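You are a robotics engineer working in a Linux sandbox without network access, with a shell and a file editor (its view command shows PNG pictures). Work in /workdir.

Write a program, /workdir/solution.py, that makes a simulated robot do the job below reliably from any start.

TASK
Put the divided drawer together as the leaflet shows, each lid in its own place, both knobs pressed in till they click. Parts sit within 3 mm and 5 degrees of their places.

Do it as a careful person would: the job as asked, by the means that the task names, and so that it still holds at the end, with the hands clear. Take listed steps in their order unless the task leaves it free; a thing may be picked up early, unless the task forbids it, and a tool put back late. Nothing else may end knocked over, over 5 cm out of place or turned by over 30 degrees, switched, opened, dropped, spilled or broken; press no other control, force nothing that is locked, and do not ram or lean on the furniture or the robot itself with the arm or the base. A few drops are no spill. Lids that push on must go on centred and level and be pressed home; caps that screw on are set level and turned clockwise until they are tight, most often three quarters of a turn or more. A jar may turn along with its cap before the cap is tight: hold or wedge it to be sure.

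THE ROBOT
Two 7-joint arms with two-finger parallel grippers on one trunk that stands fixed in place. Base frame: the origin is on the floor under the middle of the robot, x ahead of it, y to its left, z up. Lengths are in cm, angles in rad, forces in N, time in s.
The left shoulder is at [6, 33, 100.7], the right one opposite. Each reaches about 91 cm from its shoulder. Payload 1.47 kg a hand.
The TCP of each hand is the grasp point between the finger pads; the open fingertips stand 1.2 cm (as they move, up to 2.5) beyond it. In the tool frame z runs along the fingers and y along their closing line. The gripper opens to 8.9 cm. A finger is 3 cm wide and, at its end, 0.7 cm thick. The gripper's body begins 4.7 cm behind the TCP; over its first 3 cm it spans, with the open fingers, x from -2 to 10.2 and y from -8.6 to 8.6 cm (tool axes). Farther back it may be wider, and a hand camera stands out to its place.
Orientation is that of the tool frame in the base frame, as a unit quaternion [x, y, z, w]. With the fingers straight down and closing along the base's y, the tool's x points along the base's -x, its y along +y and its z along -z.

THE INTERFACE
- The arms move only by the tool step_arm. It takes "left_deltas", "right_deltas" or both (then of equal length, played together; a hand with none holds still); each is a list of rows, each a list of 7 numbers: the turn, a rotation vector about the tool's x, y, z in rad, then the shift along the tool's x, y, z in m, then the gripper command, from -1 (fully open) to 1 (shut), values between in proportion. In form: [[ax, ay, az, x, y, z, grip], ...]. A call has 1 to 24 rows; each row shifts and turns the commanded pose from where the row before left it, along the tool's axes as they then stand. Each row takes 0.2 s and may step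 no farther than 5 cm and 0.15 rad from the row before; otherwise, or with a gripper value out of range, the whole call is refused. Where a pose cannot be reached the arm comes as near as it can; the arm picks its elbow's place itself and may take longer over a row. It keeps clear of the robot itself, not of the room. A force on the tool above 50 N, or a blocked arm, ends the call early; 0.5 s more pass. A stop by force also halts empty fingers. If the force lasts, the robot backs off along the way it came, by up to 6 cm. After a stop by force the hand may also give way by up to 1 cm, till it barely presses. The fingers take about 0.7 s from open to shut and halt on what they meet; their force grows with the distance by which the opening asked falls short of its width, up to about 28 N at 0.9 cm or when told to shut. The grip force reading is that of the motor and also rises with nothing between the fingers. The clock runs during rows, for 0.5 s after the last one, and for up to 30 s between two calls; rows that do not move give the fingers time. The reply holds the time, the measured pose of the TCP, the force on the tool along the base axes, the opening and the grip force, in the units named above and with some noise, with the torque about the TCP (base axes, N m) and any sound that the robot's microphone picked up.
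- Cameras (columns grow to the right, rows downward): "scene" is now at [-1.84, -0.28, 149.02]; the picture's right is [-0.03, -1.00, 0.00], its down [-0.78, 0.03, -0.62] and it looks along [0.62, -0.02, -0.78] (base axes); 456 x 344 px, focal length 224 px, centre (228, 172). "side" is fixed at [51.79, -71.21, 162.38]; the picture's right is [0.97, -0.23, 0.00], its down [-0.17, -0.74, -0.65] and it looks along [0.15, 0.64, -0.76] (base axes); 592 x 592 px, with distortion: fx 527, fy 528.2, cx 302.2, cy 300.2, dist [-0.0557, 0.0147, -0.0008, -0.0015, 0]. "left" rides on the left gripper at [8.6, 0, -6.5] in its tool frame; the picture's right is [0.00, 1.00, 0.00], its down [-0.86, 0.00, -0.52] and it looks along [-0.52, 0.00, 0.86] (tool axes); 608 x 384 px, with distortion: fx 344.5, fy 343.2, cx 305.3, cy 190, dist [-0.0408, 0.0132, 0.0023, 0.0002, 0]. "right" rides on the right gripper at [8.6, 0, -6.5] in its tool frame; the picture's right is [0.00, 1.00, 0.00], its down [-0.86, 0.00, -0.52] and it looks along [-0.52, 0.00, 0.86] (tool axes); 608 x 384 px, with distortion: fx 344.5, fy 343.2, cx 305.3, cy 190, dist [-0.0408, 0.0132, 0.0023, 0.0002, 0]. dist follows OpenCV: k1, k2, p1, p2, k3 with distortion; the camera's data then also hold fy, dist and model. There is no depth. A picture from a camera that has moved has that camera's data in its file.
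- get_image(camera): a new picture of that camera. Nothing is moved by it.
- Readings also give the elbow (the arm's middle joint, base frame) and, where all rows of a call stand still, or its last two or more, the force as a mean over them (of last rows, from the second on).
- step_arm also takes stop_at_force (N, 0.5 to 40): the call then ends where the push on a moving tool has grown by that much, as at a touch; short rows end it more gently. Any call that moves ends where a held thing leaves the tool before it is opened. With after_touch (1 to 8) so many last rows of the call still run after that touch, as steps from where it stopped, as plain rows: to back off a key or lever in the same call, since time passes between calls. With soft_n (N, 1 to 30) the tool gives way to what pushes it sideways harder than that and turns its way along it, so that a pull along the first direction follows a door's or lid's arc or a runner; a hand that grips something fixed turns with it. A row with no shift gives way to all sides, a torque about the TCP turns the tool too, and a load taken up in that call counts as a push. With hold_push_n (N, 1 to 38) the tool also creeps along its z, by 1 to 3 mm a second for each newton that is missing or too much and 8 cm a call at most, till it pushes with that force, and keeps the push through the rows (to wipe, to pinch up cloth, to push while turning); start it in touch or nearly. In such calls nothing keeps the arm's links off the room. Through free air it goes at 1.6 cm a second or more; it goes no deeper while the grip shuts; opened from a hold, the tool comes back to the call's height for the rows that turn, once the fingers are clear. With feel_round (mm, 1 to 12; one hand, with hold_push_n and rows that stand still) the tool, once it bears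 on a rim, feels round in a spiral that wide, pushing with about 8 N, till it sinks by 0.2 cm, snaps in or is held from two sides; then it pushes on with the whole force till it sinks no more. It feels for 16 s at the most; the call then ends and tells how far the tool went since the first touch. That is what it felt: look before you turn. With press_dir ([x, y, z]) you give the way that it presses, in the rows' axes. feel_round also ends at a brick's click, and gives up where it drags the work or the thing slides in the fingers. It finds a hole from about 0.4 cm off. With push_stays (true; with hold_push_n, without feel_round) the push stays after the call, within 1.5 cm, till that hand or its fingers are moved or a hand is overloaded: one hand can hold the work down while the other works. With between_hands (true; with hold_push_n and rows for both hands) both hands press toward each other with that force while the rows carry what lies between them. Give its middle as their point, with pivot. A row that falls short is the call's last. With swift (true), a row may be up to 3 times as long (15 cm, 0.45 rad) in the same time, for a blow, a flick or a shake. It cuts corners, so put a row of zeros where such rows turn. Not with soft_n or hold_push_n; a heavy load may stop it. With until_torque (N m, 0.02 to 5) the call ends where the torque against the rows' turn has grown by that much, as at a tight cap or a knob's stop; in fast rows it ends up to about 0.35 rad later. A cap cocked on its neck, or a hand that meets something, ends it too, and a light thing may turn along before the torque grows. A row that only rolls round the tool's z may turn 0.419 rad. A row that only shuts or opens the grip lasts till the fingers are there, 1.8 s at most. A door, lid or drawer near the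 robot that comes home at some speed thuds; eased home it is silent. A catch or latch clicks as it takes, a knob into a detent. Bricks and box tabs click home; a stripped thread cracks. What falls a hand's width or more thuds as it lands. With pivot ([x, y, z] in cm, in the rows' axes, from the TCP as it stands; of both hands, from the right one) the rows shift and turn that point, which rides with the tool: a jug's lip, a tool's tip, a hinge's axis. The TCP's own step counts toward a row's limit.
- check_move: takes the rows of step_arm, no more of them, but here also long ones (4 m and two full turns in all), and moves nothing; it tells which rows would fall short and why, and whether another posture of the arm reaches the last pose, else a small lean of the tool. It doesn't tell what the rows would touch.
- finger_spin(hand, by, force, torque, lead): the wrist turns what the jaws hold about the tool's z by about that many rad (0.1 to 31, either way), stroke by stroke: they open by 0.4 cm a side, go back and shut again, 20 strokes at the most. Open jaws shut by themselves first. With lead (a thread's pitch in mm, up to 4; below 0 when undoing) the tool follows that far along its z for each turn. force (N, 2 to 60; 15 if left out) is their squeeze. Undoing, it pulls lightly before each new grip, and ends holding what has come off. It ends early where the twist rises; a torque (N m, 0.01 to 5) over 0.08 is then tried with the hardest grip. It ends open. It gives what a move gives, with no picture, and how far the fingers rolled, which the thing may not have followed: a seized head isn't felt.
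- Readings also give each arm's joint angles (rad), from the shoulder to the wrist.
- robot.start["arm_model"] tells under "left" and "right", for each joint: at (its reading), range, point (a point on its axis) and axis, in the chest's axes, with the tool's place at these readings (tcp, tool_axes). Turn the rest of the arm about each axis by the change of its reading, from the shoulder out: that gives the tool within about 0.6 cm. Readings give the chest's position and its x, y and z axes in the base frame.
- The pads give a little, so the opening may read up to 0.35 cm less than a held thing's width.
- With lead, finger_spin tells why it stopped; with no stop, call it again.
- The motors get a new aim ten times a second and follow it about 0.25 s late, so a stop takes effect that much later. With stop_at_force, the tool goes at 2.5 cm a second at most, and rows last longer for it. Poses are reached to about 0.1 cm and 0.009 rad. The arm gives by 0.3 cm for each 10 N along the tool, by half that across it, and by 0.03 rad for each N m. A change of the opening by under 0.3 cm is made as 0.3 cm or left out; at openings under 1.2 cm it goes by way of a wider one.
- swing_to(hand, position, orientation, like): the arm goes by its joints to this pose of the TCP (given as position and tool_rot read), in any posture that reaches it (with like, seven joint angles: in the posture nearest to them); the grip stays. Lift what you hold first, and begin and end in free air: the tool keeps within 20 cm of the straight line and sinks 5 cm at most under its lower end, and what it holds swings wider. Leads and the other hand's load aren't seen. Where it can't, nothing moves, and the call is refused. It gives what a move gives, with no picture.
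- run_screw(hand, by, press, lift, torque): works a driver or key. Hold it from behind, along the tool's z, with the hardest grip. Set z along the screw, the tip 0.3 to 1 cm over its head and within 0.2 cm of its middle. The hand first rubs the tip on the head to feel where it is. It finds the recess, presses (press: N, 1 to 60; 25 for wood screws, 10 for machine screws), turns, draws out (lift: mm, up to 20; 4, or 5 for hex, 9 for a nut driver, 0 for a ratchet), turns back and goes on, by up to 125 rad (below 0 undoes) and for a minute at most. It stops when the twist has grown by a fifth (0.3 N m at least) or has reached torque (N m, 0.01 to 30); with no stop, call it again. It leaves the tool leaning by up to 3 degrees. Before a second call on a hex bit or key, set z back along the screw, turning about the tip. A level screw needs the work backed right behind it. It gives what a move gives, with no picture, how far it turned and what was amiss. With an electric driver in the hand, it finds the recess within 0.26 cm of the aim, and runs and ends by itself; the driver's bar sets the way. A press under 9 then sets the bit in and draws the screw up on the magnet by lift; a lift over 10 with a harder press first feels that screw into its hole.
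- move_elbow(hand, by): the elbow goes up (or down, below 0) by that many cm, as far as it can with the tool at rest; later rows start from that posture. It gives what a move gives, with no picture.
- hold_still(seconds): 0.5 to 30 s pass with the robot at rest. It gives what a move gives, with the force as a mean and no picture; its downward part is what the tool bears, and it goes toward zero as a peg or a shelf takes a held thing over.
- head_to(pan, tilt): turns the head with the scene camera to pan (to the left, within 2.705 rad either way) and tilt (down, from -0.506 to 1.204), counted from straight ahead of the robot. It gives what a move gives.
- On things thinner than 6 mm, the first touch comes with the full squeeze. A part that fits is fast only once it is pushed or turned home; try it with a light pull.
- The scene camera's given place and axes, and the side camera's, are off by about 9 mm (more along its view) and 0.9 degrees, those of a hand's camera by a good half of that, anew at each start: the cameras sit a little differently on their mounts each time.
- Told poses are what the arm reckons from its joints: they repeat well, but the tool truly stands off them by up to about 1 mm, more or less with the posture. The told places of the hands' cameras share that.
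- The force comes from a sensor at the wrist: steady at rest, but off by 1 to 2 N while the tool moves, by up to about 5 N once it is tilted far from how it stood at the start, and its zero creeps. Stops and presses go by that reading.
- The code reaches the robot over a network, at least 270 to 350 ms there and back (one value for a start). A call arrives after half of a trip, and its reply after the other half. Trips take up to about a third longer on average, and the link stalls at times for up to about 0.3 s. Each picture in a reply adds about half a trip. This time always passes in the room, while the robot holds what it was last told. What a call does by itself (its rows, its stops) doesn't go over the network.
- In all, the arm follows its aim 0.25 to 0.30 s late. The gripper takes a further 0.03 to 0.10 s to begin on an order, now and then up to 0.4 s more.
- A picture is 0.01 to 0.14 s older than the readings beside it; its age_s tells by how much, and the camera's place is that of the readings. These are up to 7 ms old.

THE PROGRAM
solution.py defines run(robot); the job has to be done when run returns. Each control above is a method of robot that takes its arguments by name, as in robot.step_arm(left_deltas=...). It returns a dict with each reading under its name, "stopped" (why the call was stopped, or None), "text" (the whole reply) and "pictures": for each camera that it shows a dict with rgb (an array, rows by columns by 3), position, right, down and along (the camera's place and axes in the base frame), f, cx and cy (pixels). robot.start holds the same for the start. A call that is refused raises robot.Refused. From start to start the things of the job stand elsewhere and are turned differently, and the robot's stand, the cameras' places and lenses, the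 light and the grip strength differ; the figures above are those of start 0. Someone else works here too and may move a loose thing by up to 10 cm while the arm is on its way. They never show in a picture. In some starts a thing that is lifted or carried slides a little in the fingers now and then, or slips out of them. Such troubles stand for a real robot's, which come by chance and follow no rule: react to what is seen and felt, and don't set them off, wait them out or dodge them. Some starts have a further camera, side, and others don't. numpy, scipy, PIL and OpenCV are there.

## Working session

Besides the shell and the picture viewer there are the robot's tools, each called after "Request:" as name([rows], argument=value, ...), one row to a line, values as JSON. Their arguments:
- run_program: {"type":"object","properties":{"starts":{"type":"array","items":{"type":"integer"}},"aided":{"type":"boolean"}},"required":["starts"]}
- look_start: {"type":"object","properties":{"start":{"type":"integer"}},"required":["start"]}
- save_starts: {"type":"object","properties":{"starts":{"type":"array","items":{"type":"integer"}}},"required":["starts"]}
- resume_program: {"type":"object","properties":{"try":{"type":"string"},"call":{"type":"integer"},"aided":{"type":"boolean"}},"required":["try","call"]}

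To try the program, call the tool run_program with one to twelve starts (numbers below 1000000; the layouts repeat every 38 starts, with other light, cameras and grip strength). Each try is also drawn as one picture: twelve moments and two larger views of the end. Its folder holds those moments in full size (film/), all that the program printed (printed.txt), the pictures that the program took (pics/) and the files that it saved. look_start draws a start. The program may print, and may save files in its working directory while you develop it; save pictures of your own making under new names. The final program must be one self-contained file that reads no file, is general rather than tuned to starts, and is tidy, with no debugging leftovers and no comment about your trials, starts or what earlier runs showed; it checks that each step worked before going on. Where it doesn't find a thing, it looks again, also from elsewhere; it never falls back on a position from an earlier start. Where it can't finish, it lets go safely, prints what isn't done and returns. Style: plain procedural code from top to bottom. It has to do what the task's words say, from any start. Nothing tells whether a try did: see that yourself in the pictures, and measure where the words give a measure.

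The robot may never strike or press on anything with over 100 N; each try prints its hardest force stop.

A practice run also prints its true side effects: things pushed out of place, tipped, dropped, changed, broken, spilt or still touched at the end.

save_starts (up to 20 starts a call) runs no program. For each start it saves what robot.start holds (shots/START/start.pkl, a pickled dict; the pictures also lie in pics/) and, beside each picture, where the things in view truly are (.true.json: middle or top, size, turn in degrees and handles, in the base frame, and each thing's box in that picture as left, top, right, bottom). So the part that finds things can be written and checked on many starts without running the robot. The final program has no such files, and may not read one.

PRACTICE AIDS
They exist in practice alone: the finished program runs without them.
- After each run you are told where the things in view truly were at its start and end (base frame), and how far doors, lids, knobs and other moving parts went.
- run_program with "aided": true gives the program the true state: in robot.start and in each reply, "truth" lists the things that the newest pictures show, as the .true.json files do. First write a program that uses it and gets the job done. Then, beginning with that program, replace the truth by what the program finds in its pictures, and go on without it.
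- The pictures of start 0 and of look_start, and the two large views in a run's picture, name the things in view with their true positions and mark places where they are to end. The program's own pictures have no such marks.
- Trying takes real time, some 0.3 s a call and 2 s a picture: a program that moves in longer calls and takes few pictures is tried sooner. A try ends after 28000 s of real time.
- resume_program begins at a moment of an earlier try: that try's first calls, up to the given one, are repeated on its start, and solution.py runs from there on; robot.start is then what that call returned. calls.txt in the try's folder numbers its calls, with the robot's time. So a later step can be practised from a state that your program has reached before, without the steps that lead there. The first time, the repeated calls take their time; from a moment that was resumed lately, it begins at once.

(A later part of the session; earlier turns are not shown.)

```bash
cd /workdir; cat src/60_handling.py
```

```text
# ---------------------------------------------------------------- taking and carrying

def nudge(hand, *offsets, pace=0.15, rest=2, **options):
    """Shifts the tool by each of the offsets (base axes) from where it is, whatever it bears on."""
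    return move(hand, *[shift(*offset) @ tool(hand) for offset in offsets], pace=pace, rest=rest, **options)


def touch(hand, offset, push=3.0, pace=0.15):
    """Moves by the offset until something pushes back. Tells whether it did."""
    stopped = nudge(hand, offset, pace=pace, rest=0, stop_at_force=push)
    if stopped and "left the tool" in stopped:
        raise Setback("the part left the fingers")
    return bool(stopped)


def pinch(width, tips, yaw=0.0, tilt=0.0):
    """The tool's pose with the middle of its fingertips at `tips`."""
    return shift(*tips) @ pointing(yaw, tilt) @ shift(z=-fingertip(width))


def grasps_of(thing):
    """The width to grip, and ways to grip as (cost, tool pose in the thing's frame)."""
    model = thing["model"]
    if "lid" in thing["name"]:
        return PEG, [(tilt / 6 + 0.3 * (yaw % 90 > 0), turn(z=yaw) @ pinch(
            PEG, [0.025 * tilt, 0, LID_TOP + 0.25 + 1.55 * np.sin(np.radians(tilt))], 0, tilt))
            for yaw in range(0, 360, 15) for tilt in (0, 10, 18, 26, 34, 42)]
    if "knob" in thing["name"]:
        return KNOB, [(abs(tilt) / 6, pinch(KNOB, [KNOB_HEAD - 0.1, 0, 0], 0, tilt) @ shift(z=1.1))
                      for tilt in (0, 10, 20, 30)]
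    width, top = thickness(model), model["high"][2]
    middle = (model["low"][0] + model["high"][0]) / 2 * ("side" in thing["name"])
    return width, [(abs(tilt) / 8 + abs(along) / 2 + 3.3 - depth,
                    pinch(width, [middle + along, 0, top - depth / 2], yaw, tilt) @ shift(z=depth / 2))
                   for yaw in (0, 180) for tilt in (0, 8, 15, 22, 30, -8, -15, -22, -30)
                   for along in (0, -2.5, 2.5) for depth in (3.3, 2.5, 1.8)]


def plan_grasp(thing, goals, rise):
    """The easiest (cost, hand, grasp, goal) that can take the thing, raise it and set it at one of the goals."""
    width, grasps = grasps_of(thing)
    here, options = place(thing), []
    for hand, (cost, grasp), goal in itertools.product(HANDS, grasps, goals):
        spare = min(reach_left(hand, shift(z=z) @ T @ grasp) for T, z in ((here, 0), (here, 3), (goal, 0), (goal, rise)))
        if spare > 0.4:
            cost += max(0, 3 - spare) + max(abs(roll(hand, T @ grasp)) for T in (here, goal)) / 120
            options.append((cost, hand, grasp, goal))
    for option in sorted(options, key=lambda option: option[0])[:150]:
        _, _, grasp, goal = option
        if room(here @ grasp, width + 1.6, [thing]) > 0.1 and room(goal @ grasp, width + 0.8, [thing]) > 0.1:
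            return option
    return None


def take(hand, thing, grasp):
    """Grips the thing, after a last look at it from just above."""
    width = grasps_of(thing)[0]
    set_opening(hand, OPEN)
    travel(hand, lifted(hand, shift(z=5) @ place(thing) @ grasp, 0))
    before = place(thing)
    refine([look(hand)], [thing], [(thing, play_of(thing))])
    note("take", thing["name"], hand, tw(inverse(before) @ place(thing)), thing["support"], thing["seen"])
    if thing["support"] < 0.5:
        raise Setback(f"the {thing['name']} is not where it was")
    target = place(thing) @ grasp
    set_opening(hand, width + 1.6)
    go(hand, shift(z=3.5) @ target, rest=1)
    if move(hand, target, pace=0.5, stop_at_force=6):
        nudge(hand, [0, 0, 4], pace=1)
        raise Setback(f"the fingers met something at the {thing['name']}")
    set_opening(hand, 0)
    play(hand, [], rest=2)
    note("gripped", opening(hand), job.reading[hand + "_grasp_force"], force(hand))
    if abs(opening(hand) - width) > 0.35:
        set_opening(hand, width + 1.6)
        nudge(hand, [0, 0, 5], pace=1)
        raise Setback(f"the fingers did not close on the {thing['name']}")
    thing["T"], thing["parent"] = centred(inverse(tool(hand)) @ place(thing), thing), hand
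    way = apply(turn(y=-3, z=heading(before)), [-2, 0, 0]) if "knob" in thing["name"] else [0, 0, 2.4]
    if nudge(hand, way, pace=0.4, rest=0, stop_at_force=15):
        raise Setback(f"the {thing['name']} does not come free")


def centred(T, thing):
    """A pose in the tool's frame, as the flat pads square it up."""
    if "lid" in thing["name"]:
        return shift(y=-T[1, 3]) @ T
    across = T[:3, 1] * np.sign(T[1, 1])
    T = pose(rotation(np.cross(across, [0, 1, 0])) @ T[:3, :3], T[:3, 3])
    return shift(y=-T[1, 3]) @ T


def play_of(thing):
    """How far a thing may be off along and about its own axes, where it rests or is held."""
    if thing["parent"] in HANDS:
        if "lid" in thing["name"]:
            return [0.2, 0.2, 0.15, 1.5, 1.5, 5]
        if "knob" in thing["name"]:
            return [0.2, 0.05, 0.15, 0.1, 4, 2]
        return [0.1, 0.04, 0.01, 0.03, 0.03, 0.03]
    if thing["parent"] is None:
        return ON_TABLE
    return [0.4, 0.2, 0.05, 0.4, 3 if "knob" in thing["name"] else 0.1, 0.5]


def let_go(hand, parent=None):
    """Opens the fingers a little and draws them up, clear of the thing."""
    thing = held_by(hand)
    thing["T"], thing["parent"] = (inverse(place(parent)) if parent else np.eye(4)) @ place(thing), parent
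    set_opening(hand, grasps_of(thing)[0] + 0.9)
    if nudge(hand, [0, 0, 4.5], pace=0.8, rest=0):
        nudge(hand, [0, 0, 3], pace=0.8, rest=0)
    set_opening(hand, OPEN)


def level(T, z):
    return shift(T[0, 3], T[1, 3], z) @ turn(z=heading(T))


def find_again(thing, kind):
    """Looks for a lid or the bottom where it last lay, and then all over the table."""
    last = place(thing)[:3, 3] * [1, 1, 0] + [0, 0, TABLE]
    hand = job.busy if job.busy and np.linalg.norm(last - SHOULDERS[job.busy]) < 75 else nearer_hand(last)
    nearby = ((view, last) for yaw in (0, 45) for view in look_at(hand, last, 36, bearing(hand, last) / 2 + yaw))
    for view, target in itertools.chain(nearby, table_views()):
        found = spot_things(view, kind, target, 18, thing)
        if found:
            thing["T"], thing["parent"] = min(found, key=lambda other: distance(other["T"], place(thing)))["T"], None
            return
    raise Setback(f"the {thing['name']} was not found")


# ---------------------------------------------------------------- step 1: the bottom

def drawer_site():
    """Where the drawer is built: between the knobs' holder and the left rack, with its front to the robot."""
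    holder, rack = job.things["holder"], job.things["left rack"]
    left, right = rack["T"][1, 3] + rack["model"]["low"][1], holder["T"][1, 3] + holder["model"]["high"][1]
    return shift(holder["T"][0, 3] + 4.5, (left + right) / 2 + 0.3, TABLE)


def work_area():
    return body("work area", solid([box((-13, 20), (-15.3, 15.3), (0, 7))], spacing=1.0), drawer_site())


def move_lid_aside(lid):
    """Sets a lid down on a free spot outside the work area, as near to the drawer as may be."""
    site, holder = drawer_site(), job.things["holder"]["T"]
    left, right = (job.things[hand + " rack"]["T"][1, 3] for hand in HANDS)
    spots = grid(holder[0, 3] + np.array([-1.5, 14]), (right - 21, left + 17.5), TABLE, 1.5)
    obstacles = others(lid) + [work_area()]
    for spot in sorted(spots, key=lambda spot: np.linalg.norm((spot - site[:3, 3]) * [2, 1, 0])):
        if gap(lid["model"], shift(*spot), obstacles) > 2.0:
            plan = plan_grasp(lid, [shift(*spot) @ turn(z=yaw) for yaw in (0, 90, 180, 270)], 3)
            if plan:
                break
    else:
        raise Setback(f"there is no room to set the {lid['name']} aside")
    _, hand, grasp, goal = plan
    note("aside", lid["name"], hand, tw(goal), plan[0])
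    take(hand, lid, grasp)
    travel(hand, shift(z=0.8) @ goal @ inverse(lid["T"]))
    touch(hand, [0, 0, -1.3])
    let_go(hand)
    find_again(lid, "lid")


def bottom_fits(poses, margin=0.5):
    """Whether the bottom, led through the poses, stays on the mat and clear of everything else."""
    bottom = job.things["bottom"]
    edge, rest = drawer_site()[0, 3] - 10, others(bottom)
    margin = min(margin, gap(bottom["model"], bottom["T"], rest) - 0.1)
    edge = min(edge, apply(bottom["T"], bottom["model"]["corners"])[:, 0].min() - 0.1)
    return all(apply(T, bottom["model"]["corners"])[:, 0].min() > edge and gap(bottom["model"], T, rest) > margin
               for T in reversed(poses))


def plan_stroke(poses, contacts, margin):
    """The easiest (hand, tool pose in the bottom's frame) among the contacts that can go through the poses."""
    options = []
    for hand, (cost, contact) in itertools.product(HANDS, contacts):
        spare = min(reach_left(hand, T @ contact) for T in (poses[0], poses[-1], shift(z=3) @ poses[0]))
        if spare > 0.8:
            options.append((cost + max(0, 4 - spare) + 0.5 * (hand != job.busy), hand, contact))
    for _, hand, contact in sorted(options, key=lambda option: option[0])[:12]:
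        if all(gap(gripper_at(OPEN), T @ contact, others(job.things["bottom"])) > margin for T in poses[::2] + poses[-1:]):
            return hand, contact
    return None


def plan_drag(goal):
    """A drag of the bottom in a straight line, with the open fingers pressed on its top."""
    start = job.things["bottom"]["T"]
    poses = [start] + line(start, pose(start[:3, :3], goal), 2.0)
    contacts = [(tilt / 8 + np.hypot(x, y) / 4 + abs(wrap(yaw)) / 90, shift(x, y) @ turn(z=yaw - heading(start)) @
                 pinch(OPEN, [0, 0, FLOOR + 1.55 * np.sin(np.radians(tilt))], 0, tilt))
                for x, y in ((0, 0), (0, 6), (0, -6)) for yaw in range(-90, 91, 30) for tilt in (0, 12, 24, 36)]
    stroke = bottom_fits(poses, 0.2) and plan_stroke(poses, contacts, 0.5)
    return stroke and (*stroke, poses)


def plan_turn(start, angle):
    """A turn of the bottom, with the open fingers pushing near one end of a long edge."""
    for side in (1, -1):
        pivot = shift(y=-21 * side * np.sign(angle))
        poses = [start @ pivot @ turn(z=a) @ inverse(pivot) for a in np.linspace(0, angle, int(abs(angle) / 2.5) + 2)]
        tips = [side * (BOTTOM_HALF[0] + 1.5), 7 * side * np.sign(angle), 0.35]
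        contacts = [(0, pinch(OPEN, tips, yaw)) for yaw in (0, 180)]
        stroke = plan_stroke([start @ shift(x=0.7 * side)] + poses, contacts, 0.4)
        if stroke and bottom_fits(poses[::2] + poses[-1:]):
            yield (*stroke, [start @ shift(x=0.7 * side)] + poses)


def drag_bottom(hand, contact, poses):
    travel(hand, shift(z=1) @ poses[0] @ contact, rest=0)
    if not touch(hand, [0, 0, -1.6], 4, pace=0.2):
        raise Setback("the bottom is not where it was")
    play(hand, [], rest=3, hold_push_n=22)
    way = (poses[-1] - poses[0])[:3, 3]
    nudge(hand, way * (1 + 0.4 / np.linalg.norm(way)), pace=0.6, rest=1, hold_push_n=22)
    nudge(hand, [0, 0, 2], pace=0.7, rest=0)


def push_bottom(hand, contact, poses):
    travel(hand, shift(z=1.5) @ poses[0] @ contact, rest=0)
    if move(hand, poses[0] @ contact, pace=0.3, stop_at_force=4):
        raise Setback("the bottom is not where it was")
    move(hand, *[T @ contact for T in poses[1:]], pace=0.6, rest=1, stop_at_force=12)
    move(hand, poses[-1] @ inverse(poses[1]) @ poses[0] @ contact, shift(z=2) @ tool(hand), pace=0.7)


def next_stroke(site):
    """The next push or drag that brings the bottom nearer to the site."""
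    start = job.things["bottom"]["T"]
    wanted = -wrap(heading(start), 180)
    if abs(wanted) > 2:
        middle = site[:3, 3] + [5, -1, 0]
        spots = sorted(around(middle, 6, TABLE, 2), key=lambda spot: np.linalg.norm(spot - start[:3, 3]))
        for most in (24, 16, 9, 5):
            angle = np.clip(wanted, -most, most)
            turns = list(plan_turn(start, angle)) or list(plan_turn(start, 0.65 * angle) if abs(angle) > 15 else [])
            if turns:
                return push_bottom, min(turns, key=lambda stroke: np.linalg.norm(stroke[2][-1][:3, 3] - middle))
            for spot in spots:
                there = pose(start[:3, :3], spot)
                if distance(there, start) > 1.5 and bottom_fits([there], 1.0) and any(plan_turn(there, angle)):
                    drag = plan_drag(spot)
                    if drag:
                        return drag_bottom, drag
    else:
        for goal in (site[:3, 3], site[:3, 3] + [6, 0, 0], [start[0, 3], site[1, 3], TABLE]):
            drag = np.linalg.norm(goal - start[:3, 3]) > 0.3 and plan_drag(goal)
            if drag:
                return drag_bottom, drag
    raise Setback("the bottom is hemmed in")


def lay_bottom():
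    """Brings the bottom to the site, square to the racks, since it is too wide to be lifted."""
    bottom, site = job.things["bottom"], drawer_site()
    for lid in lids():
        if gap(lid["model"], lid["T"], [work_area()]) < 0.3:
            move_lid_aside(lid)
    for _ in range(24):
        find_again(bottom, "bottom")
        bottom["T"] = level(bottom["T"], TABLE) @ turn(z=wrap(heading(bottom["T"]), 180) - heading(bottom["T"]))
        note("bottom at", tw(inverse(site) @ bottom["T"]), "cpu", time.process_time() - DEV["t0"])
        if abs(heading(bottom["T"])) < 2.5 and (np.abs(bottom["T"][:2, 3] - site[:2, 3]) < [0.8, 0.6]).all():
            return
        stroke, plan = next_stroke(site)
        note("stroke", stroke.__name__, plan[0], tw(inverse(site) @ plan[2][-1]))
        stroke(*plan)
        bottom["T"] = plan[2][-1]
    raise Setback("the bottom could not be brought to its place")
```

```bash
cd /workdir; cat src/70_assembly.py src/90_run.py; echo ------; cat dev/hook.py dev/build.sh dev/l.sh dev/r4.py
```

```text
# ---------------------------------------------------------------- measuring the drawer
# A part that is in the drawer rides on the bottom, and has its "home" in the bottom's frame.

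SIDES, ENDS = ("left side", "right side"), ("front", "back")
CLEAR = WALL_TOP + 1.6
RIMS = dict(back=[WALL_TOP], front=[TAIL_TOP, FLOOR], long=[WALL_TOP], short=[WALL_TOP, FLOOR + DIVIDER_HEIGHT])


def drawer_parts():
    return [job.things["bottom"]] + riders(job.things["bottom"])


def seat(home, host_names):
    """Where a part belongs, going by the parts that are to hold it."""
    hosts = [job.things[name] for name in host_names]
    if len(hosts) == 1:
        return place(hosts[0]) @ inverse(hosts[0]["home"]) @ home
    spots = [[apply(inverse(host["home"]), home[:3, 3])[0], 0, host["model"]["high"][2]] for host in hosts]
    meant = np.array([apply(host["home"], spot) for host, spot in zip(hosts, spots)])
    found = np.array([apply(place(host), spot) for host, spot in zip(hosts, spots)])
    angles = [np.degrees(np.arctan2(*(pair[1] - pair[0])[1::-1])) for pair in (meant, found)]
    return shift(*found.mean(0)) @ turn(z=angles[1] - angles[0]) @ shift(*-meant.mean(0)) @ home


def drawer_play():
    bottom, *parts = drawer_parts()
    return [(bottom, [0.5, 0.5, 0.15, 0.15, 0.15, 1.5])] + [(part, [0.12, 0.12, 0.02, 0.15, 0.05, 0.4]) for part in parts]


def sight(hand, target, spots):
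    """Measures the drawer and the held part together, with the tool turned as it will be at the target.

    Most errors of the camera and the arm then cancel.
    """
    thing, views = held_by(hand), []
    aside = np.sign(target[:3, 1] @ (SHOULDERS[hand] - target[:3, 3]))
    for spot in sorted(spots, key=lambda spot: np.linalg.norm(spot - tool(hand)[:3, 3])):
        T = lifted(hand, target, CLEAR)
        eye, ray = apply(T, CAMERA_MOUNT[:3, 3]), T[:3, :3] @ [-0.4, -0.3 * aside, 1]
        T = shift(*(spot - eye - ray * (spot - eye)[2] / ray[2])) @ T
        travel(hand, lifted(hand, T, CLEAR), CLEAR, rest=3)
        views.append(look(hand))
    before = [part["T"] for part in drawer_parts() + [thing]]
    m0 = job.mounts[hand]["T"]
    free = [(thing, play_of(thing)), (job.mounts[hand], [0.003] * 3 + [0.005, 0.005, 0.1])]
    refine(views, drawer_parts() + [thing], drawer_play() + free, (9, 5, 3, 2))
    note("  mount", tw(inverse(m0) @ job.mounts[hand]["T"]))
    for part, T in zip(drawer_parts() + [thing], before):
        note("  sight", part["name"], tw(inverse(T) @ part["T"]), round(part["support"], 2), part["seen"])


def inspect(hand, thing):
    """Looks at the drawer and tells whether the thing is in its place."""
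    centre = apply(job.things["bottom"]["T"], [MIDDLE, 0, 4])
    views = look_at(hand, centre, 32, 0.5 * (facing(tool(hand)) + bearing(hand, centre)), -12)
    free = [entry for entry in drawer_play() if entry[0] is not thing] + [(thing, [0.3, 0.3, 0.3, 1, 1, 1])]
    refine(views, drawer_parts(), free)
    for part in drawer_parts():
        note("  inspect", part["name"], tw(inverse(part["home"]) @ part["T"]) if part["parent"] else tw(part["T"]), round(part["support"], 2), part["seen"])
    return True


# ---------------------------------------------------------------- closing the joints

def load(hand):
    """The force and the torque (N cm) on the tool, along the base's axes."""
    return np.r_[force(hand), 100 * np.array(job.reading[hand + "_wrist_torque"])]


def slide_on(hand, goal):
    """Stands a side on the table next to the bottom and slides its groove over the bottom's tongue."""
    thing = held_by(hand)
    inward = -np.sign(thing["home"][1, 3]) * goal[:3, 1] * [1, 1, 0]
    target = goal @ shift(x=-0.1) @ inverse(thing["T"])
    travel(hand, shift(*(-0.9 * inward + [0, 0, 0.5])) @ target, CLEAR)
    if not touch(hand, [0, 0, -1.2], 7):
        raise Setback(f"the {thing['name']} does not reach the table")
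    note("  on table", tw(inverse(target) @ tool(hand)), load(hand))
    nudge(hand, 1.2 * inward, 1.0 * inward, pace=0.12)
    note("  slid", tw(inverse(target) @ tool(hand)), load(hand))


def sweep(hand, goal, push, tries):
    """Rubs a board that rests on a rim to and fro, across and then along, so that it drops in.

    If it bears on one end only, that end is swung about the other one.
    """
    start, half, width = tool(hand), held_by(hand)["model"]["high"][0], 0.24 + 0.07 * tries
    bears = apply(inverse(goal), start[:3, 3])[0] - push[3:] @ goal[:3, 1] / max(push[2], 1.0)
    note("    bears", bears)
    if abs(bears) > 0.45 * half:
        pivot = goal @ shift(x=-np.sign(bears) * half)
        across = [pivot @ turn(z=np.degrees(side * width / (2 * half))) @ inverse(pivot) @ start for side in (1, -1)]
    else:
        across = [shift(*(side * width * goal[:3, 1])) @ start for side in (1, -1)]
    along = [shift(*(side * width * goal[:3, 0])) @ start for side in (1, -1)]
    if tries % 3 == 2:
        way = [start, across[0], along[0], across[1], along[1], across[0], start]
    else:
        way = [start, across[0], start, across[1], start, along[0], start, along[1], start]
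    play(hand, [between(a, b, share) for a, b in zip(way, way[1:]) for share in (0.5, 1)], rest=3)


def slide_down(hand, goal, rims):
    """Lowers a board into its grooves, in short steps where its foot passes the heights `rims`.

    A few newtons on one end would turn a long board in the fingers, so each step is felt at rest.
    """
    thing = held_by(hand)
    target = goal @ inverse(thing["T"])
    rises = [rim - thing["home"][2, 3] for rim in rims]
    if thing["name"] == "front":
        above = shift(*(-0.25 * goal[:3, 1])) @ target
        travel(hand, shift(z=WALL_TOP + 0.4) @ above, CLEAR, rest=0)
        go(hand, shift(z=rises[0] + 0.3) @ above, shift(z=rises[0] + 0.3) @ target, pace=0.2, rest=3, stop_at_force=6)
    else:
        travel(hand, shift(z=rises[0] + 0.3) @ target, CLEAR, rest=3)
    note("  over", tw(inverse(goal) @ place(thing)))
    free, stuck_at, tries = load(hand), np.inf, 0
    for _ in range(60):
        height, push = tool(hand)[2, 3] - target[2, 3], load(hand) - free
        note("  step", tw(inverse(goal) @ place(thing)), push)
        if push[2] < 3.5 and np.linalg.norm(push[3:5]) < 17:
            rise = max([rise for rise in rises if rise < height + 0.6] + [0])
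            if height > rise + 0.6:
                touch(hand, [0, 0, rise + 0.3 - height], 5, pace=0.25)
                play(hand, [], rest=2)
            else:
                nudge(hand, [0, 0, -0.17], rest=3)
        elif height < 0.3:
            return
        else:
            tries, stuck_at = tries + 1 if stuck_at - height < 0.3 else 0, height
            if tries == 6:
                break
            sweep(hand, goal, push, tries)
    raise Setback(f"the {thing['name']} does not go down its grooves")


def set_lid(hand, goal):
    thing = held_by(hand)
    target = goal @ inverse(thing["T"])
    travel(hand, shift(z=1.3) @ target, CLEAR)
    touch(hand, [0, 0, -1.8], 6)
    note("  lid", tw(inverse(goal) @ place(thing)), load(hand))


def put_in(names, homes, hosts):
    """Takes the handiest of the named parts and puts it at the handiest of the homes that are still free."""
    bottom = job.things["bottom"]
    homes = [home for home in homes if all(distance(home, part["home"]) > 1 for part in riders(bottom))]
    goals = [seat(home, hosts) for home in homes]
    things = [job.things[name] for name in names if job.things[name]["parent"] is not bottom]
    plans = [(plan, thing) for thing in things for plan in [plan_grasp(thing, goals, 7)] if plan]
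    if not plans:
        raise Setback(f"the {things[0]['name']} is out of reach")
    (cost, hand, grasp, goal), thing = min(plans, key=lambda entry: entry[0][0])
    thing["home"] = next(home for home, other in zip(homes, goals) if other is goal)
    note("PUT", thing["name"], hand, cost, tw(grasp), tw(thing["home"]))
    take(hand, thing, grasp)
    model = thing["model"]
    spots = [[x, 0, model["high"][2]] for x in (model["low"][0], model["high"][0])] if "lid" not in thing["name"] else [[0, 0, 0]]
    if "side" in thing["name"]:
        spots = [[0, 0, FLOOR]]
    sight(hand, goal @ inverse(thing["T"]), apply(goal, spots))
    goal = seat(thing["home"], hosts)
    if "side" in thing["name"]:
        slide_on(hand, goal)
    elif "lid" in thing["name"]:
        set_lid(hand, goal)
    else:
        slide_down(hand, goal, next(rims for kind, rims in RIMS.items() if kind in thing["name"]))
    let_go(hand, bottom)
    thing["T"] = thing["rest"] = thing["home"]
    inspect(hand, thing)


def steps():
    """The leaflet's steps 2 to 7: the parts, their homes in the drawer and the parts that hold them."""
    yield ["left side"], [shift(MIDDLE, (INNER_WIDTH + WALL) / 2)], ["bottom"]
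    yield ["right side"], [shift(MIDDLE, -(INNER_WIDTH + WALL) / 2)], ["bottom"]
    yield ["back"], [shift(MIDDLE + (INNER_DEPTH + WALL) / 2, 0, FLOOR) @ turn(z=90)], SIDES
    yield ["front"], [shift(MIDDLE - (INNER_DEPTH + FRONT_WALL) / 2) @ turn(z=-90)], SIDES
    for _ in ROWS:
        yield (["long divider 1", "long divider 2"],
               [shift(MIDDLE + x, 0, FLOOR) @ turn(z=yaw) for x in ROWS for yaw in (90, -90)], SIDES)
    for _ in COLUMNS:
        yield ([f"short divider {k + 1}" for k in range(4)],
               [shift(MIDDLE, y, FLOOR) @ turn(z=yaw) for y in COLUMNS for yaw in (0, 180)], ENDS)
    for name, y in (("maple lid", 0), ("walnut lid", PITCH), ("cherry lid", -PITCH)):
        yield [name], [shift(MIDDLE, y, FLOOR + DIVIDER_HEIGHT - LID_PLUG) @ turn(z=yaw) for yaw in range(0, 360, 90)], SIDES


def begin(robot):
    job.__dict__.clear()
    job.robot, job.reading, job.busy = robot, robot.start, None
    job.grips = {hand: -1.0 for hand in HANDS}
    job.mounts = {hand: dict(body("mount", None, np.eye(4)), rest=np.eye(4)) for hand in HANDS}
    job.offsets = {hand: [] for hand in HANDS}
    job.models, job.grippers, job.things = make_models(), {}, {}


------
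# ---- development hooks (not part of the final program)
import pickle, time, os
np.set_printoptions(precision=3, suppress=True, linewidth=200)
def tw(T):
    t = to_twist(T); return np.r_[t[:3], np.degrees(t[3:])]
DEV = dict(calls=0, t0=time.process_time())
def note(*a):
    print(f"[{DEV['calls']}]", *[round(float(x), 3) if isinstance(x, (float, np.floating)) else np.array(x) if isinstance(x, list) else x for x in a], file=DEV.get('out') or open('log.txt', 'a'))
class Counting:
    def __init__(s, r): s._r = r; s.start = r.start; s.Refused = r.Refused
    def __getattr__(s, n):
        f = getattr(s._r, n)
        def g(**k):
            DEV['calls'] += 1
            r = f(**k)
            if r.get('stopped'): note('STOP', n, r['stopped'][:150])
            t = r.get('text', '')
            for h in HANDS:
                if (h + '_deltas' in k or k.get('hand') == h) and h + '_elbow' in r:
                    print(DEV['calls'], n, h, np.round(r[h + '_position']), np.round(r[h + '_joint angles'], 2), np.round(r[h + '_elbow']), file=open('joints.txt', 'a'))
            for l in t.split('\n'):
                if 'out of reach' in l or 'sound' in l.lower() or 'click' in l.lower() or 'thud' in l.lower() or 'heard' in l.lower(): note('SOUND', l[:200])
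            return r
        return g
def things_state():
    return {n: (t['T'].copy(), t['parent']['name'] if isinstance(t['parent'], dict) else t['parent']) for n, t in job.things.items()}
_look = look
def dump_view(v):
    pickle.dump(dict(hand=v['hand'], told=v['told'], hands=v['hands'], mount=v['mount']['T'], error=v['error']['T'], opening=v['opening'], things=things_state()), open(f"view{v['n']:03d}.pkl", 'wb'))
def look(hand):
    v = _look(hand); v['n'] = DEV['calls']; v['opening'] = opening(hand)
    dump_view(v)
    return v
_refine = refine
def refine(views, *a, **k):
    r = _refine(views, *a, **k)
    for v in views:
        if 'n' in v: dump_view(v)
    return r
def checkpoint(name):
    d = {k: v for k, v in job.__dict__.items() if k not in ('robot', 'reading', 'models', 'grippers')}
    pickle.dump((DEV['calls'], d), open(f'ck_{name}.pkl', 'wb')); note('CHECKPOINT', name, 'cpu', time.process_time() - DEV['t0'], 'robot time', job.reading['time_s'])
def restore(robot, path):
    begin(robot)
    n, d = pickle.load(open(path, 'rb')); job.__dict__.update(d); DEV['calls'] = n
    for t in job.things.values():
        if 'rack' not in t['name']: t['model'] = model_for(t['name'])
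def show(*names):
    for n, t in job.things.items():
        if not names or n in names: note('   ', n, tw(place(t)), round(t.get('support', -1), 2))
#!/bin/bash
# dev/build.sh tail.py  -> solution.py with dev hooks
cd /workdir; cat src/*.py dev/hook.py "$@" > solution.py; python3 -c "import ast;ast.parse(open('solution.py').read())"
#!/bin/bash
# dev/l.sh RUN [from-pattern]
f=$(ls -d /workdir/runs/$1* | head -1)/log.txt
sed -n "/${2:-.}/,\$p" $f | grep -v "spot\|cal \|as much as was asked" | sed 's/  */ /g; s/\[ /[/g' | cut -c1-170
def run(robot):
    begin(Counting(robot))
    try:
        survey()
        checkpoint('survey')
        lay_bottom()
        job.things['bottom']['home'] = np.eye(4)
        checkpoint('bottom')
        for k, step in enumerate(steps()):
            put_in(*step)
            checkpoint(f's{k}')
    except Setback as e:
        note('SETBACK', e); print('setback', e)
```

```bash
cd /workdir; cat dev/off.py dev/vis.py dev/t7.py dev/truth.py; echo; cat runs/015_start20/log.txt | head -150
```

```text
import sys,glob,json,pickle,time
from PIL import Image
exec(open('/workdir/dev/vis.py').read())
exec(open('/workdir/dev/hook.py').read().replace("pickle.dump(dict(hand","(dict(hand"))
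DEV['out']=sys.stdout
class R_: start={}; Refused=Exception
begin(R_())
def rundir(run): return glob.glob(f'/workdir/runs/{run}*')[0]
def views_in(run): return sorted(int(f.split('view')[-1][:-4]) for f in glob.glob(rundir(run)+'/view*.pkl'))
def set_hands(hands,op=None):
    r=dict(job.reading)
    for h,T in hands.items():
        r[h+'_position']=T[:3,3]; r[h+'_tool_rot']=Rotation.from_matrix(T[:3,:3]).as_quat(); r[h+'_gripper_width']=8.88
    if op: r[op[0]+'_gripper_width']=op[1]
    job.reading=r
def load_view(run,n,state=False):
    d=pickle.load(open(rundir(run)+f'/view{n:03d}.pkl','rb')); h=d['hand']
    f=[g[:-5] for g in sorted(glob.glob(rundir(run)+f'/pics/*_{h}.json')) if np.abs(np.array(json.load(open(g))['position'])-d['told'][:3,3]).max()<1e-3]
    f=f[min(len(f)-1,sum(1 for m in views_in(run) if m<n and len(f)>1 and np.abs(pickle.load(open(rundir(run)+f'/view{m:03d}.pkl','rb'))['told'][:3,3]-d['told'][:3,3]).max()<1e-3))]
    pic=json.load(open(f+'.json')); pic['rgb']=np.array(Image.open(f+'.png').convert('RGB'))
    set_hands(d['hands'],(h,d['opening']))
    if state:
        job.things={}; job.mounts[h]['T']=d['mount']
        for name,(T,p) in d['things'].items():
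            m=None
            if 'rack' in name:
                half,slots=RACKS[name.split()[0]]; m=rack_model([(y,thickness(model_for(k))) for k,y,_ in slots],half)
            add(name,T,p,m)
        for t in job.things.values():
            if t['parent'] and t['parent'] not in HANDS: t['parent']=job.things[t['parent']]
    v=make_view(pic,job.mounts[h],d['hands'],h,[body('fingers',gripper_at(d['opening'])['fingers'],np.eye(4),h)])
    v['hands']=d['hands']
    if state and 'error' in d: v['error']['T']=d['error']
    return v
def overlay(run,ns,cols=2,scale=1.2,out='/workdir/v/a.png'):
    ims=[]
    for n in ns:
        v=load_view(run,n,True); T=list(job.things.values()); im=draw(v,T,T,scale); cv2.putText(im,str(n),(4,16),0,.6,(255,255,0),2); ims.append(im)
    save(ims,cols,out)
import glob,pickle,time
for f in sorted(glob.glob('/workdir/src/*.py')): exec(compile(open(f).read(),f,'exec'))
np.set_printoptions(precision=3, suppress=True, linewidth=170)
def tw(T): t=to_twist(T); return np.r_[t[:3],np.degrees(t[3:])]
def draw(view,targets,things,scale=2,crop=None,matches=None):
    im=cv2.resize(view['rgb'],None,fx=scale,fy=scale,interpolation=cv2.INTER_CUBIC)
    for e in match(view,targets,things,3):
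        mis,_=match_rows(e,{}); ok=((np.abs(mis)<1.0)&(e['weights']>0.1)).any(1)
        px=project(view,apply(seen_place(view,e['thing']),e['thing']['model']['points'][e['index']]))
        for p,o in zip(px,ok): cv2.circle(im,tuple(int(x) for x in np.round(((p+0.5)*scale-0.5)*16)),14,(0,255,0) if o else (255,0,255),-1,cv2.LINE_AA,4)
    if crop: im=im[int(crop[1]*scale):int(crop[3]*scale),int(crop[0]*scale):int(crop[2]*scale)]
    return im
def save(ims,cols,out):
    h=max(i.shape[0] for i in ims);w=max(i.shape[1] for i in ims)
    W=np.zeros((h*((len(ims)+cols-1)//cols),w*cols,3),'u1')
    for k,i in enumerate(ims): W[h*(k//cols):h*(k//cols)+i.shape[0],w*(k%cols):w*(k%cols)+i.shape[1]]=i
    cv2.imwrite(out,W[:,:,::-1])
# offline: simulate the bottom planner on all layouts with true poses
exec(open('/workdir/dev/off.py').read())
sys.path.insert(0,'/workdir/dev')
from truth import *
LEAF=pickle.load(open('/workdir/dev/leaf.pkl','rb'))
def setup(s):
    T=truth(s); fr=[t for t in T if 'front' in t['name']][0]['centre']; tx,ty=fr[0]-47,fr[1]-47
    job.things={}; set_hands({h:parking(h) for h in HANDS}); job.busy=None
    for h,c in (('left',(47,38)),('right',(50,-25.5))):
        half,slots=RACKS[h]; r=add(h+' rack',shift(c[0]+tx,c[1]+ty,74),model=rack_model([(y,thickness(model_for(k))) for k,y,_ in slots],half))
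        for name,y,yaw in slots: add(name,shift(0,y,RACK_FLOOR)@turn(z=yaw),r)
    add('holder',shift(34+tx,-10.5+ty,74)); add('leaflet',LEAF[s])
    for t in T:
        if 'lid' in t['name']: add(t['name'],shift(*t['centre'][:2],74)@turn(z=t['yaw']))
        if 'bottom' in t['name']: add('bottom',shift(*t['centre'][:2],74)@turn(z=wrap(t['yaw']-90,180)))
if __name__=='__main__':
  for s in map(int,sys.argv[1:]) if sys.argv[1:] else range(38):
    setup(s); site=drawer_site(); out=[]; t0=time.time()
    take=lambda *a:None; travel=lambda *a,**k:None; touch=lambda *a,**k:True; let_go=lambda *a:None; find_again=lambda *a:None
    def note(*a):
        if a[0]=='aside': job.things[a[1]]['T']=from_twist(np.r_[a[3][:3],np.radians(a[3][3:])]); out.append(f"{a[1][:3]}:{a[2][0]}({a[3][0]-site[0,3]+38.5:.0f},{a[3][1]-site[1,3]+10.8:.0f})c{a[4]:.1f}")
        if a[0]=='stroke': out.append(f"{a[1][0]}{a[2][0]}({a[3][0]:.0f},{a[3][1]:.0f},{a[3][5]:.0f})")
    def drag_bottom(h,*a): job.busy=h
    def push_bottom(h,*a): job.busy=h
    try: lay_bottom()
    except Setback as e: out.append('FAIL '+str(e))
    print(s,f'{time.time()-t0:.0f}s',' '.join(out))
import json,glob,pickle
def truth(s):
    T=[]
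    for f in sorted(glob.glob(f'/workdir/shots/{s}/pics/*.true.json')):
        for t in json.load(open(f))['things']:
            if not any(u['name']==t['name'] and u['centre']==t['centre'] for u in T): T.append(t)
    return T
def start(s): return pickle.load(open(f'/workdir/shots/{s}/start.pkl','rb'))

[6] rack left [60. 32. 74.] (np.float64(0.8398782463618987), array([47.5, 37.8, 74. ,  0. ,  0. ,  0. ]))
[8] rack left [47.5 37.8 74. ] (np.float64(0.8374921567340075), array([47.3, 37.9, 74. ,  0. ,  0. ,  0. ]))
[8]   fitted [47.402 37.935 74.194  0.121 -0.123  0.416] [0.853 0.767 0.921 0.877 0.938]
[11] rack right [ 60. -32.  74.] (np.float64(0.8231885690146162), array([ 50.2, -25.3,  74. ,   0. ,   0. ,   0. ]))
[13] rack right [ 50.2 -25.3  74. ] (np.float64(0.8802904100251484), array([ 50. , -25.5,  74. ,   0. ,   0. ,   0. ]))
[13]   fitted [ 49.961 -25.393  74.528   0.326   0.414  -0.404] [0.776 0.76  0.973 0.733 0.868]
[16] leaflet 0.915 [62.021 -1.824 76.558  0.147  0.329 -1.016] 0.972
[18] cal left [0.891 0.891 0.889 0.695 0.706] [-0.006 -0.018 -0.006  0.02   0.005 -0.018]
[20] cal left [0.885 0.885 0.687 0.605 0.68 ] [ 0.092  0.314 -0.04   0.107  0.236  0.021]
[22] cal left [0.826 0.826 0.544 0.633 0.625] [-0.    -0.059 -0.055 -0.059 -0.069 -0.033]
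[24] cal left [0.833 0.834 0.833 0.638 0.627] [ 0.004 -0.036 -0.002 -0.093  0.008  0.043]
[26] cal left [0.833 0.833 0.594 0.618 0.531] [-0.011 -0.072 -0.024  0.001  0.068 -0.012]
[28] cal left [0.834 0.834 0.833 0.834 0.523] [ 0.019 -0.065 -0.024 -0.086 -0.03   0.023]
[28] mount left [-0.154  0.236  0.194 -0.169  0.238  0.339] [0.022 0.023 0.041 0.03  0.029 0.065] [47.023 37.897 73.959 -0.101 -0.006  0.073]
[28]   errors [0.017 0.029 0.032 0.02  0.017 0.021]
[31] cal right [0.857 0.856 0.859 0.856 0.723] [ 0.15   0.126 -0.065  0.03  -0.348 -0.036]
[33] cal right [0.871 0.873 0.739 0.872 0.728] [ 0.315  0.297 -0.04   0.23   0.066 -0.016]
[35] cal right [0.793 0.793 0.794 0.541 0.626] [ 0.057 -0.114 -0.105  0.001 -0.142 -0.122]
[37] cal right [0.855 0.855 0.727 0.854 0.856] [-0.026 -0.03  -0.019 -0.047  0.102  0.02 ]
[39] cal right [0.847 0.849 0.715 0.589 0.59 ] [-0.175 -0.044 -0.189 -0.186  0.465 -0.012]
[41] cal right [0.84  0.841 0.694 0.843 0.691] [ 0.042  0.043  0.041 -0.081 -0.107 -0.002]
[41] mount right [-0.063  0.38   0.418  0.459  0.287 -0.621] [0.026 0.028 0.041 0.042 0.038 0.078] [ 49.977 -25.524  74.018  -0.047  -0.021   0.188]
[41]   errors [0.017 0.03  0.05  0.021 0.042 0.032]
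[43] spot holder 0.97 [ 34.003 -10.618  74.019   0.038  -0.078  -0.028] 0.88 136 136 160
[43] spot holder 0.88 [ 27.019 -36.02   73.997  -0.     -0.01    0.022] 0.31 131 98 174
[43] spot lid 1.0 [ 58.487 -44.814  73.998   0.001   0.003  15.627] 0.94 70 152 152
[43] spot lid 1.0 [56.032 -8.456 73.994 -0.     0.006 60.348] 0.8 70 148 148
[43] spot lid 0.98 [ 35.824 -38.174  73.996  -0.002   0.002  59.752] 0.96 69 152 152
[47] spot bottom 0.95 [41.556  9.719 74.016 -0.023  0.007  6.291] 0.9 318 378 378
[47] spot bottom 0.55 [ 37.095   4.181  74.      0.002   0.006 -83.702] 0.82 221 212 243
[47] colours [0.092 2.056] [1.533 1.   ] [0.534 0.74 ]
[47] CHECKPOINT survey cpu 32.355 robot time 123.4
[47] aside cherry lid right [ 35.503 -21.024  74.      0.      0.      0.   ] 0.285
[51] take cherry lid right [-0.051 -0.019 -0.054  0.003  0.005 -0.106] 0.786 117
[56] gripped 1.29 27.5 [-0.57 -0.05 -0.2 ]
[60] STOP step_arm stopped in row 9 (right hand): the force on the tool changed by as much as was asked; the commanded pose now lies on the row's line, as far along as t
[65] spot lid 1.0 [ 35.483 -20.952  73.979  -0.      0.001  -0.028] 1.0 45 152 152
[67] spot bottom 1.0 [41.626  9.815 74.063 -0.007 -0.004  6.321] 1.0 262 472 472
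[67] bottom at [ 3.124 -0.575  0.     0.     0.     6.321] cpu 35.984
[67] stroke push_bottom right [ 5.436 -0.447  0.     0.     0.     0.   ]
[74] spot bottom 1.0 [43.926  9.894 74.06  -0.009 -0.003  0.262] 1.0 262 472 472
[74] spot bottom 0.57 [43.87  20.705 74.026 -0.033 -0.002  0.323] 0.43 174 236 238
[74] bottom at [ 5.423 -0.496  0.     0.     0.     0.262] cpu 38.061
[74] stroke drag_bottom right [0.    0.    0.    0.    0.    0.262]
[77] STOP step_arm stopped in row 8 (right hand): the force on the tool changed by as much as was asked; the commanded pose now lies on the row's line, as far along as t
[80] STOP step_arm stopped in row 3 (right hand): the held thing left the tool; the commanded pose is now the measured one
[82] spot bottom 1.0 [38.554 10.933 74.056 -0.005 -0.003 -0.328] 1.0 262 460 460
[82] spot bottom 0.57 [33.927 10.943 74.019  0.004 -0.009  0.106] 0.53 257 242 292
[82] bottom at [ 0.052  0.544  0.     0.     0.    -0.328] cpu 40.523
[82] CHECKPOINT bottom cpu 40.525 robot time 206.0
[82] PUT left side left 0.123 [  0.7     0.      6.189 180.      0.      0.   ] [-0.55 13.25  0.    0.    0.    0.  ]
[86] take left side left [ 0.004  0.003  0.01  -0.01  -0.014  0.003] 0.955 177
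[91] gripped 1.09 27.1 [-0.15  2.67 -0.09]
[94]   mount [-0.001 -0.     0.     0.    -0.    -0.027]
[94]   sight bottom [ 0.029 -0.111 -0.006 -0.048  0.014 -0.051] 0.76 256
[94]   sight left side [-0.031 -0.093  0.005  0.011 -0.003 -0.009] 0.85 94
[97] STOP step_arm stopped in row 7 (left hand): the force on the tool changed by as much as was asked; the commanded pose now lies on the row's line, as far along as th
[97]   on table [ 0.037 -0.81   0.012  0.06   0.037 -0.026] [ 0.1  0.3 -0.4 -5.  -6.   1. ]
[98]   slid [ 0.014  0.2    0.013 -0.284 -0.076 -0.026] [-0.11  0.19 -0.1  -5.   -8.    2.  ]
[103]   inspect bottom [38.567 10.493 74.039 -0.012  0.023 -0.434] 0.96 198
[103]   inspect left side [-0.109  0.282  0.06   2.104  0.037  0.125] 0.78 250
[103] CHECKPOINT s0 cpu 40.984 robot time 251.8
[103] PUT right side right 0.361 [  0.7     0.      6.189 180.      0.      0.   ] [ -0.55 -13.25   0.     0.     0.     0.  ]
[107] take right side right [-0.076 -0.017  0.084 -0.4    0.012 -0.066] 0.947 188
[112] gripped 1.09 27.4 [-0.42  0.6   0.94]
[115]   mount [ 0.     0.001 -0.001 -0.     0.     0.171]
[115]   sight bottom [-0.114  0.185  0.023  0.004  0.002 -0.044] 0.77 257
[115]   sight left side [ 0.109 -0.284 -0.049 -2.104 -0.037 -0.125] 0.0 0
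[115]   sight right side [ 0.103  0.036 -0.011  0.005  0.009  0.015] 0.79 82
[118] STOP step_arm stopped in row 8 (right hand): the force on the tool changed by as much as was asked; the commanded pose now lies on the row's line, as far along as t
[118]   on table [ 0.076  0.875 -0.019  0.243  0.025 -0.149] [ -0.2  -0.3   0.    6.  -10.    1. ]
[119]   slid [ 0.058 -0.085 -0.019  0.129  0.14  -0.034] [-0.37 -0.18  0.18  3.   -6.   -1.  ]
[124]   inspect bottom [38.535 10.843 74.076 -0.141 -0.002 -0.367] 0.93 126
[124]   inspect left side [-0.092 -0.134 -0.005 -0.081 -0.007 -0.015] 0.81 266
[124]   inspect right side [-0.115 -0.164 -0.005 -0.6   -0.165  0.009] 0.83 248
[124] CHECKPOINT s1 cpu 41.447 robot time 295.1
[124] PUT back left 0.511 [ -0.     -0.      5.189   0.    180.      0.   ] [ 7.5  0.   1.   0.   0.  90. ]
[128] take back left [-0.028 -0.007  0.035  0.143  0.009 -0.014] 0.945 182
[133] gripped 1.13 27.8 [-0.34  2.49  0.2 ]
[138]   mount [-0.     0.    -0.001 -0.    -0.    -0.036]
[138]   sight bottom [ 0.043 -0.201 -0.097  0.115 -0.031  0.014] 0.95 138
[138]   sight left side [ 0.017  0.17  -0.009 -0.009  0.005  0.053] 0.86 379
[138]   sight right side [ 0.007  0.217 -0.004  0.626  0.156 -0.026] 0.91 292
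[138]   sight back [ 0.028  0.086 -0.01  -0.005 -0.006 -0.001] 0.9 162
[139]   over [-0.011 -0.02   6.246  0.237  0.072  0.019]
[139]   step [-0.011 -0.02   6.246  0.237  0.072  0.019] [0. 0. 0. 0. 0. 0.]
[140]   step [-0.011 -0.05   6.126  0.237  0.072  0.019] [-0.12  0.07  0.48  3.    2.    1.  ]
[141]   step [-0.031 -0.061  5.996  0.237  0.072  0.019] [-0.02  0.17  0.94  1.    8.    1.  ]
[142]   step [-0.051 -0.071  5.996  0.237  0.072  0.019] [-1.51  0.58  5.68  4.   10.    0.  ]
[142]     bears 0.664
[143]   step [-0.068 -0.163  5.995 -0.007  0.152 -0.061] [ 0.15 -0.25  4.71 15.    1.    4.  ]
[143]     bears 3.147
[144]   step [-0.009 -0.023  5.835 -0.008  0.476 -0.061] [  0.08   0.23   0.61 -13.     0.    -2.  ]
[145]   step [-0.029 -0.023  5.715 -0.008  0.476 -0.061] [ -0.03   0.49   2.92 -28.     1.    -2.  ]
[145]     bears -9.559
[146]   step [-0.016 -0.025  5.595  0.074  0.233  0.02 ] [ 0.09 -0.11  0.26  1.    3.    9.  ]
[147]   step [ 0.012 -0.053  5.465 -0.007  0.152 -0.061] [-0.07 -0.03 -0.08 -1.    2.    5.  ]
[148]   step [ 0.022 -0.053  5.315 -0.007  0.152 -0.061] [ 0.22 -0.11 -0.18  3.    2.    3.  ]
[150]   step [-0.033 -0.043  0.275 -0.007 -0.01  -0.223] [-0.28  0.6   0.64 13.   -3.    0.  ]
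[151]   step [ 0.002 -0.053  0.205 -0.006 -0.172 -0.223] [-0.25  0.01  1.4  20.    2.    1.  ]
[154]   inspect bottom [38.577 10.641 73.979 -0.027 -0.033 -0.353] 0.0 0
[154]   inspect left side [ 0.  0. -0.  0.  0. -0.] 0.0 0
[154]   inspect back [0. 0. 0. 0. 0. 0.] 0.0 0
[154]   inspect right side [ 0.  0.  0. -0.  0.  0.] 0.0 0
[154] CHECKPOINT s2 cpu 42.008 robot time 365.1
[154] PUT front left 0.392 [  0.    0.    6.2 180.    0.    0. ] [ -8.95   0.     0.     0.     0.   -90.  ]
[157] take front left [-0.02   0.005 -0.004 -0.002  0.122  0.008] 0.944 178
[162] gripped 1.79 27.8 [-0.52  2.03  0.26]
[167]   mount [-0.    -0.     0.    -0.     0.    -0.075]
[167]   sight bottom [ 0.07  -0.036  0.02   0.007 -0.083 -0.049] 0.71 85
[167]   sight left side [ 0.048  0.207  0.007  0.052 -0.007 -0.574] 0.79 257
[167]   sight back [-0.061  0.068 -0.01  -0.051  0.006 -0.189] 0.8 215
[167]   sight right side [-0.059  0.031  0.003 -0.014  0.    -0.03 ] 0.93 236
[167]   sight front [-0.026 -0.088  0.001  0.006 -0.005 -0.012] 0.83 199
[169]   over [ 0.046 -0.053  6.354 -0.074 -0.086 -0.273]
[169]   step [ 0.046 -0.053  6.354 -0.074 -0.086 -0.273] [0. 0. 0. 0. 0. 0.]
[170]   step [ 0.024  0.045  6.204  0.007 -0.167 -0.354] [ 0.26 -0.16  0.16  2.   -2.   -2.  ]
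[171]   step [ 0.027  0.045  6.074  0.006 -0.004 -0.273] [ 0.35 -0.09  0.42  8.   -4.    0.  ]
[172]   step [-0.007  0.034  5.974  0.085  0.401 -0.192] [ 0.37 -0.77  2.65 29.   -1.   -1.  ]
[172]     bears -10.878
[173]   step [ 0.036 -0.003  5.854 -0.074 -0.086 -0.354] [ 0.3   0.16  0.5   3.   -7.   -2.  ]
[174]   step [ 0.036  0.007  5.684 -0.074 -0.086 -0.354] [ 0.75  0.02  0.24  3.    1.   -2.  ]
[175]   step [ 0.026  0.006  5.544 -0.074 -0.086 -0.354] [ 0.61 -0.01  0.33  5.    0.   -3.  ]
[176]   step [ 0.025  0.016  5.364 -0.074 -0.086 -0.354] [ 0.71  0.12  0.26  2.   -1.   -3.  ]
[178]   step [ 0.025  0.016  1.324 -0.074 -0.086 -0.354] [ 0.52  0.05  0.16 -1.   -2.   -2.  ]
[179]   step [ 0.006  0.006  1.144 -0.074 -0.086 -0.354] [ 0.67 -0.04  0.13 -1.    4.   -2.  ]
[180]   step [ 0.038  0.007  1.044 -0.075  0.076 -0.273] [  0.64  -0.08   0.98 -10.     0.    -3.  ]
[181]   step [ 0.033  0.026  0.974 -0.073 -0.248 -0.354] [  0.52   0.78   3.62 -29.    -3.    -2.  ]
[181]     bears 8.041
[182]   step [-0.073  0.009  0.975 -0.318 -0.006 -0.354] [ 0.    1.78  6.69 -7.   -7.   -9.  ]
[182]     bears 0.994
[183]   step [-0.028 -0.01   0.795 -0.32   0.318 -0.192] [ 0.23  0.52  0.1  11.    3.    2.  ]
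[184]   step [-0.024 -0.002  0.674 -0.236 -0.087 -0.273] [ 0.54  0.75  0.41  5.   -6.   -4.  ]
[185]   step [ 0.016 -0.021  0.524 -0.236 -0.087 -0.273] [ 0.53  0.58  0.57  5.   -1.   -2.  ]
[186]   step [ 0.016 -0.001  0.354 -0.236 -0.087 -0.273] [ 0.59 -0.03  0.12  3.   -2.   -2.  ]
[187]   step [-0.004 -0.021  0.154 -0.236 -0.087 -0.273] [ 0.6   0.21  0.03 -2.   -1.   -2.  ]
[188]   step [ 0.003 -0.012 -0.006 -0.236 -0.249 -0.192] [ 0.62 -0.12  0.61  5.   -2.   -1.  ]
[189]   step [ 0.003 -0.012 -0.036 -0.236 -0.249 -0.192] [  0.16   0.51   2.32 -25.    -3.    -3.  ]
[192]   inspect bottom [38.647 10.604 73.999 -0.02  -0.116 -0.402] 0.0 0
[192]   inspect left side [ 0.  0.  0.  0.  0. -0.] 0.0 0
[192]   inspect back [ 0.  0.  0.  0.  0. -0.] 0.0 0
[192]   inspect front [0. 0. 0. 0. 0. 0.] 0.0 0
[192]   inspect right side [ 0.  0.  0.  0. -0.  0.] 0.0 0
[192] CHECKPOINT s3 cpu 42.615 robot time 449.5
[192] PUT long divider 1 left 0.443 [  0.      0.      3.167 180.      0.      0.   ] [ -3.15   0.     1.     0.     0.   -90.  ]
[196] take long divider 1 left [ 0.082  0.019  0.094 -0.096 -0.049  0.056] 0.926 189
[201] gripped 0.59 27.6 [-0.5   2.64 -0.16]
[206]   mount [-0.    -0.001  0.002  0.    -0.     0.208]
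[206]   sight bottom [ 0.136  0.018 -0.03  -0.092 -0.045 -0.48 ] 0.2 5
[206]   sight left side [ 0.078  0.029  0.013 -0.179  0.011  0.36 ] 0.89 267
```

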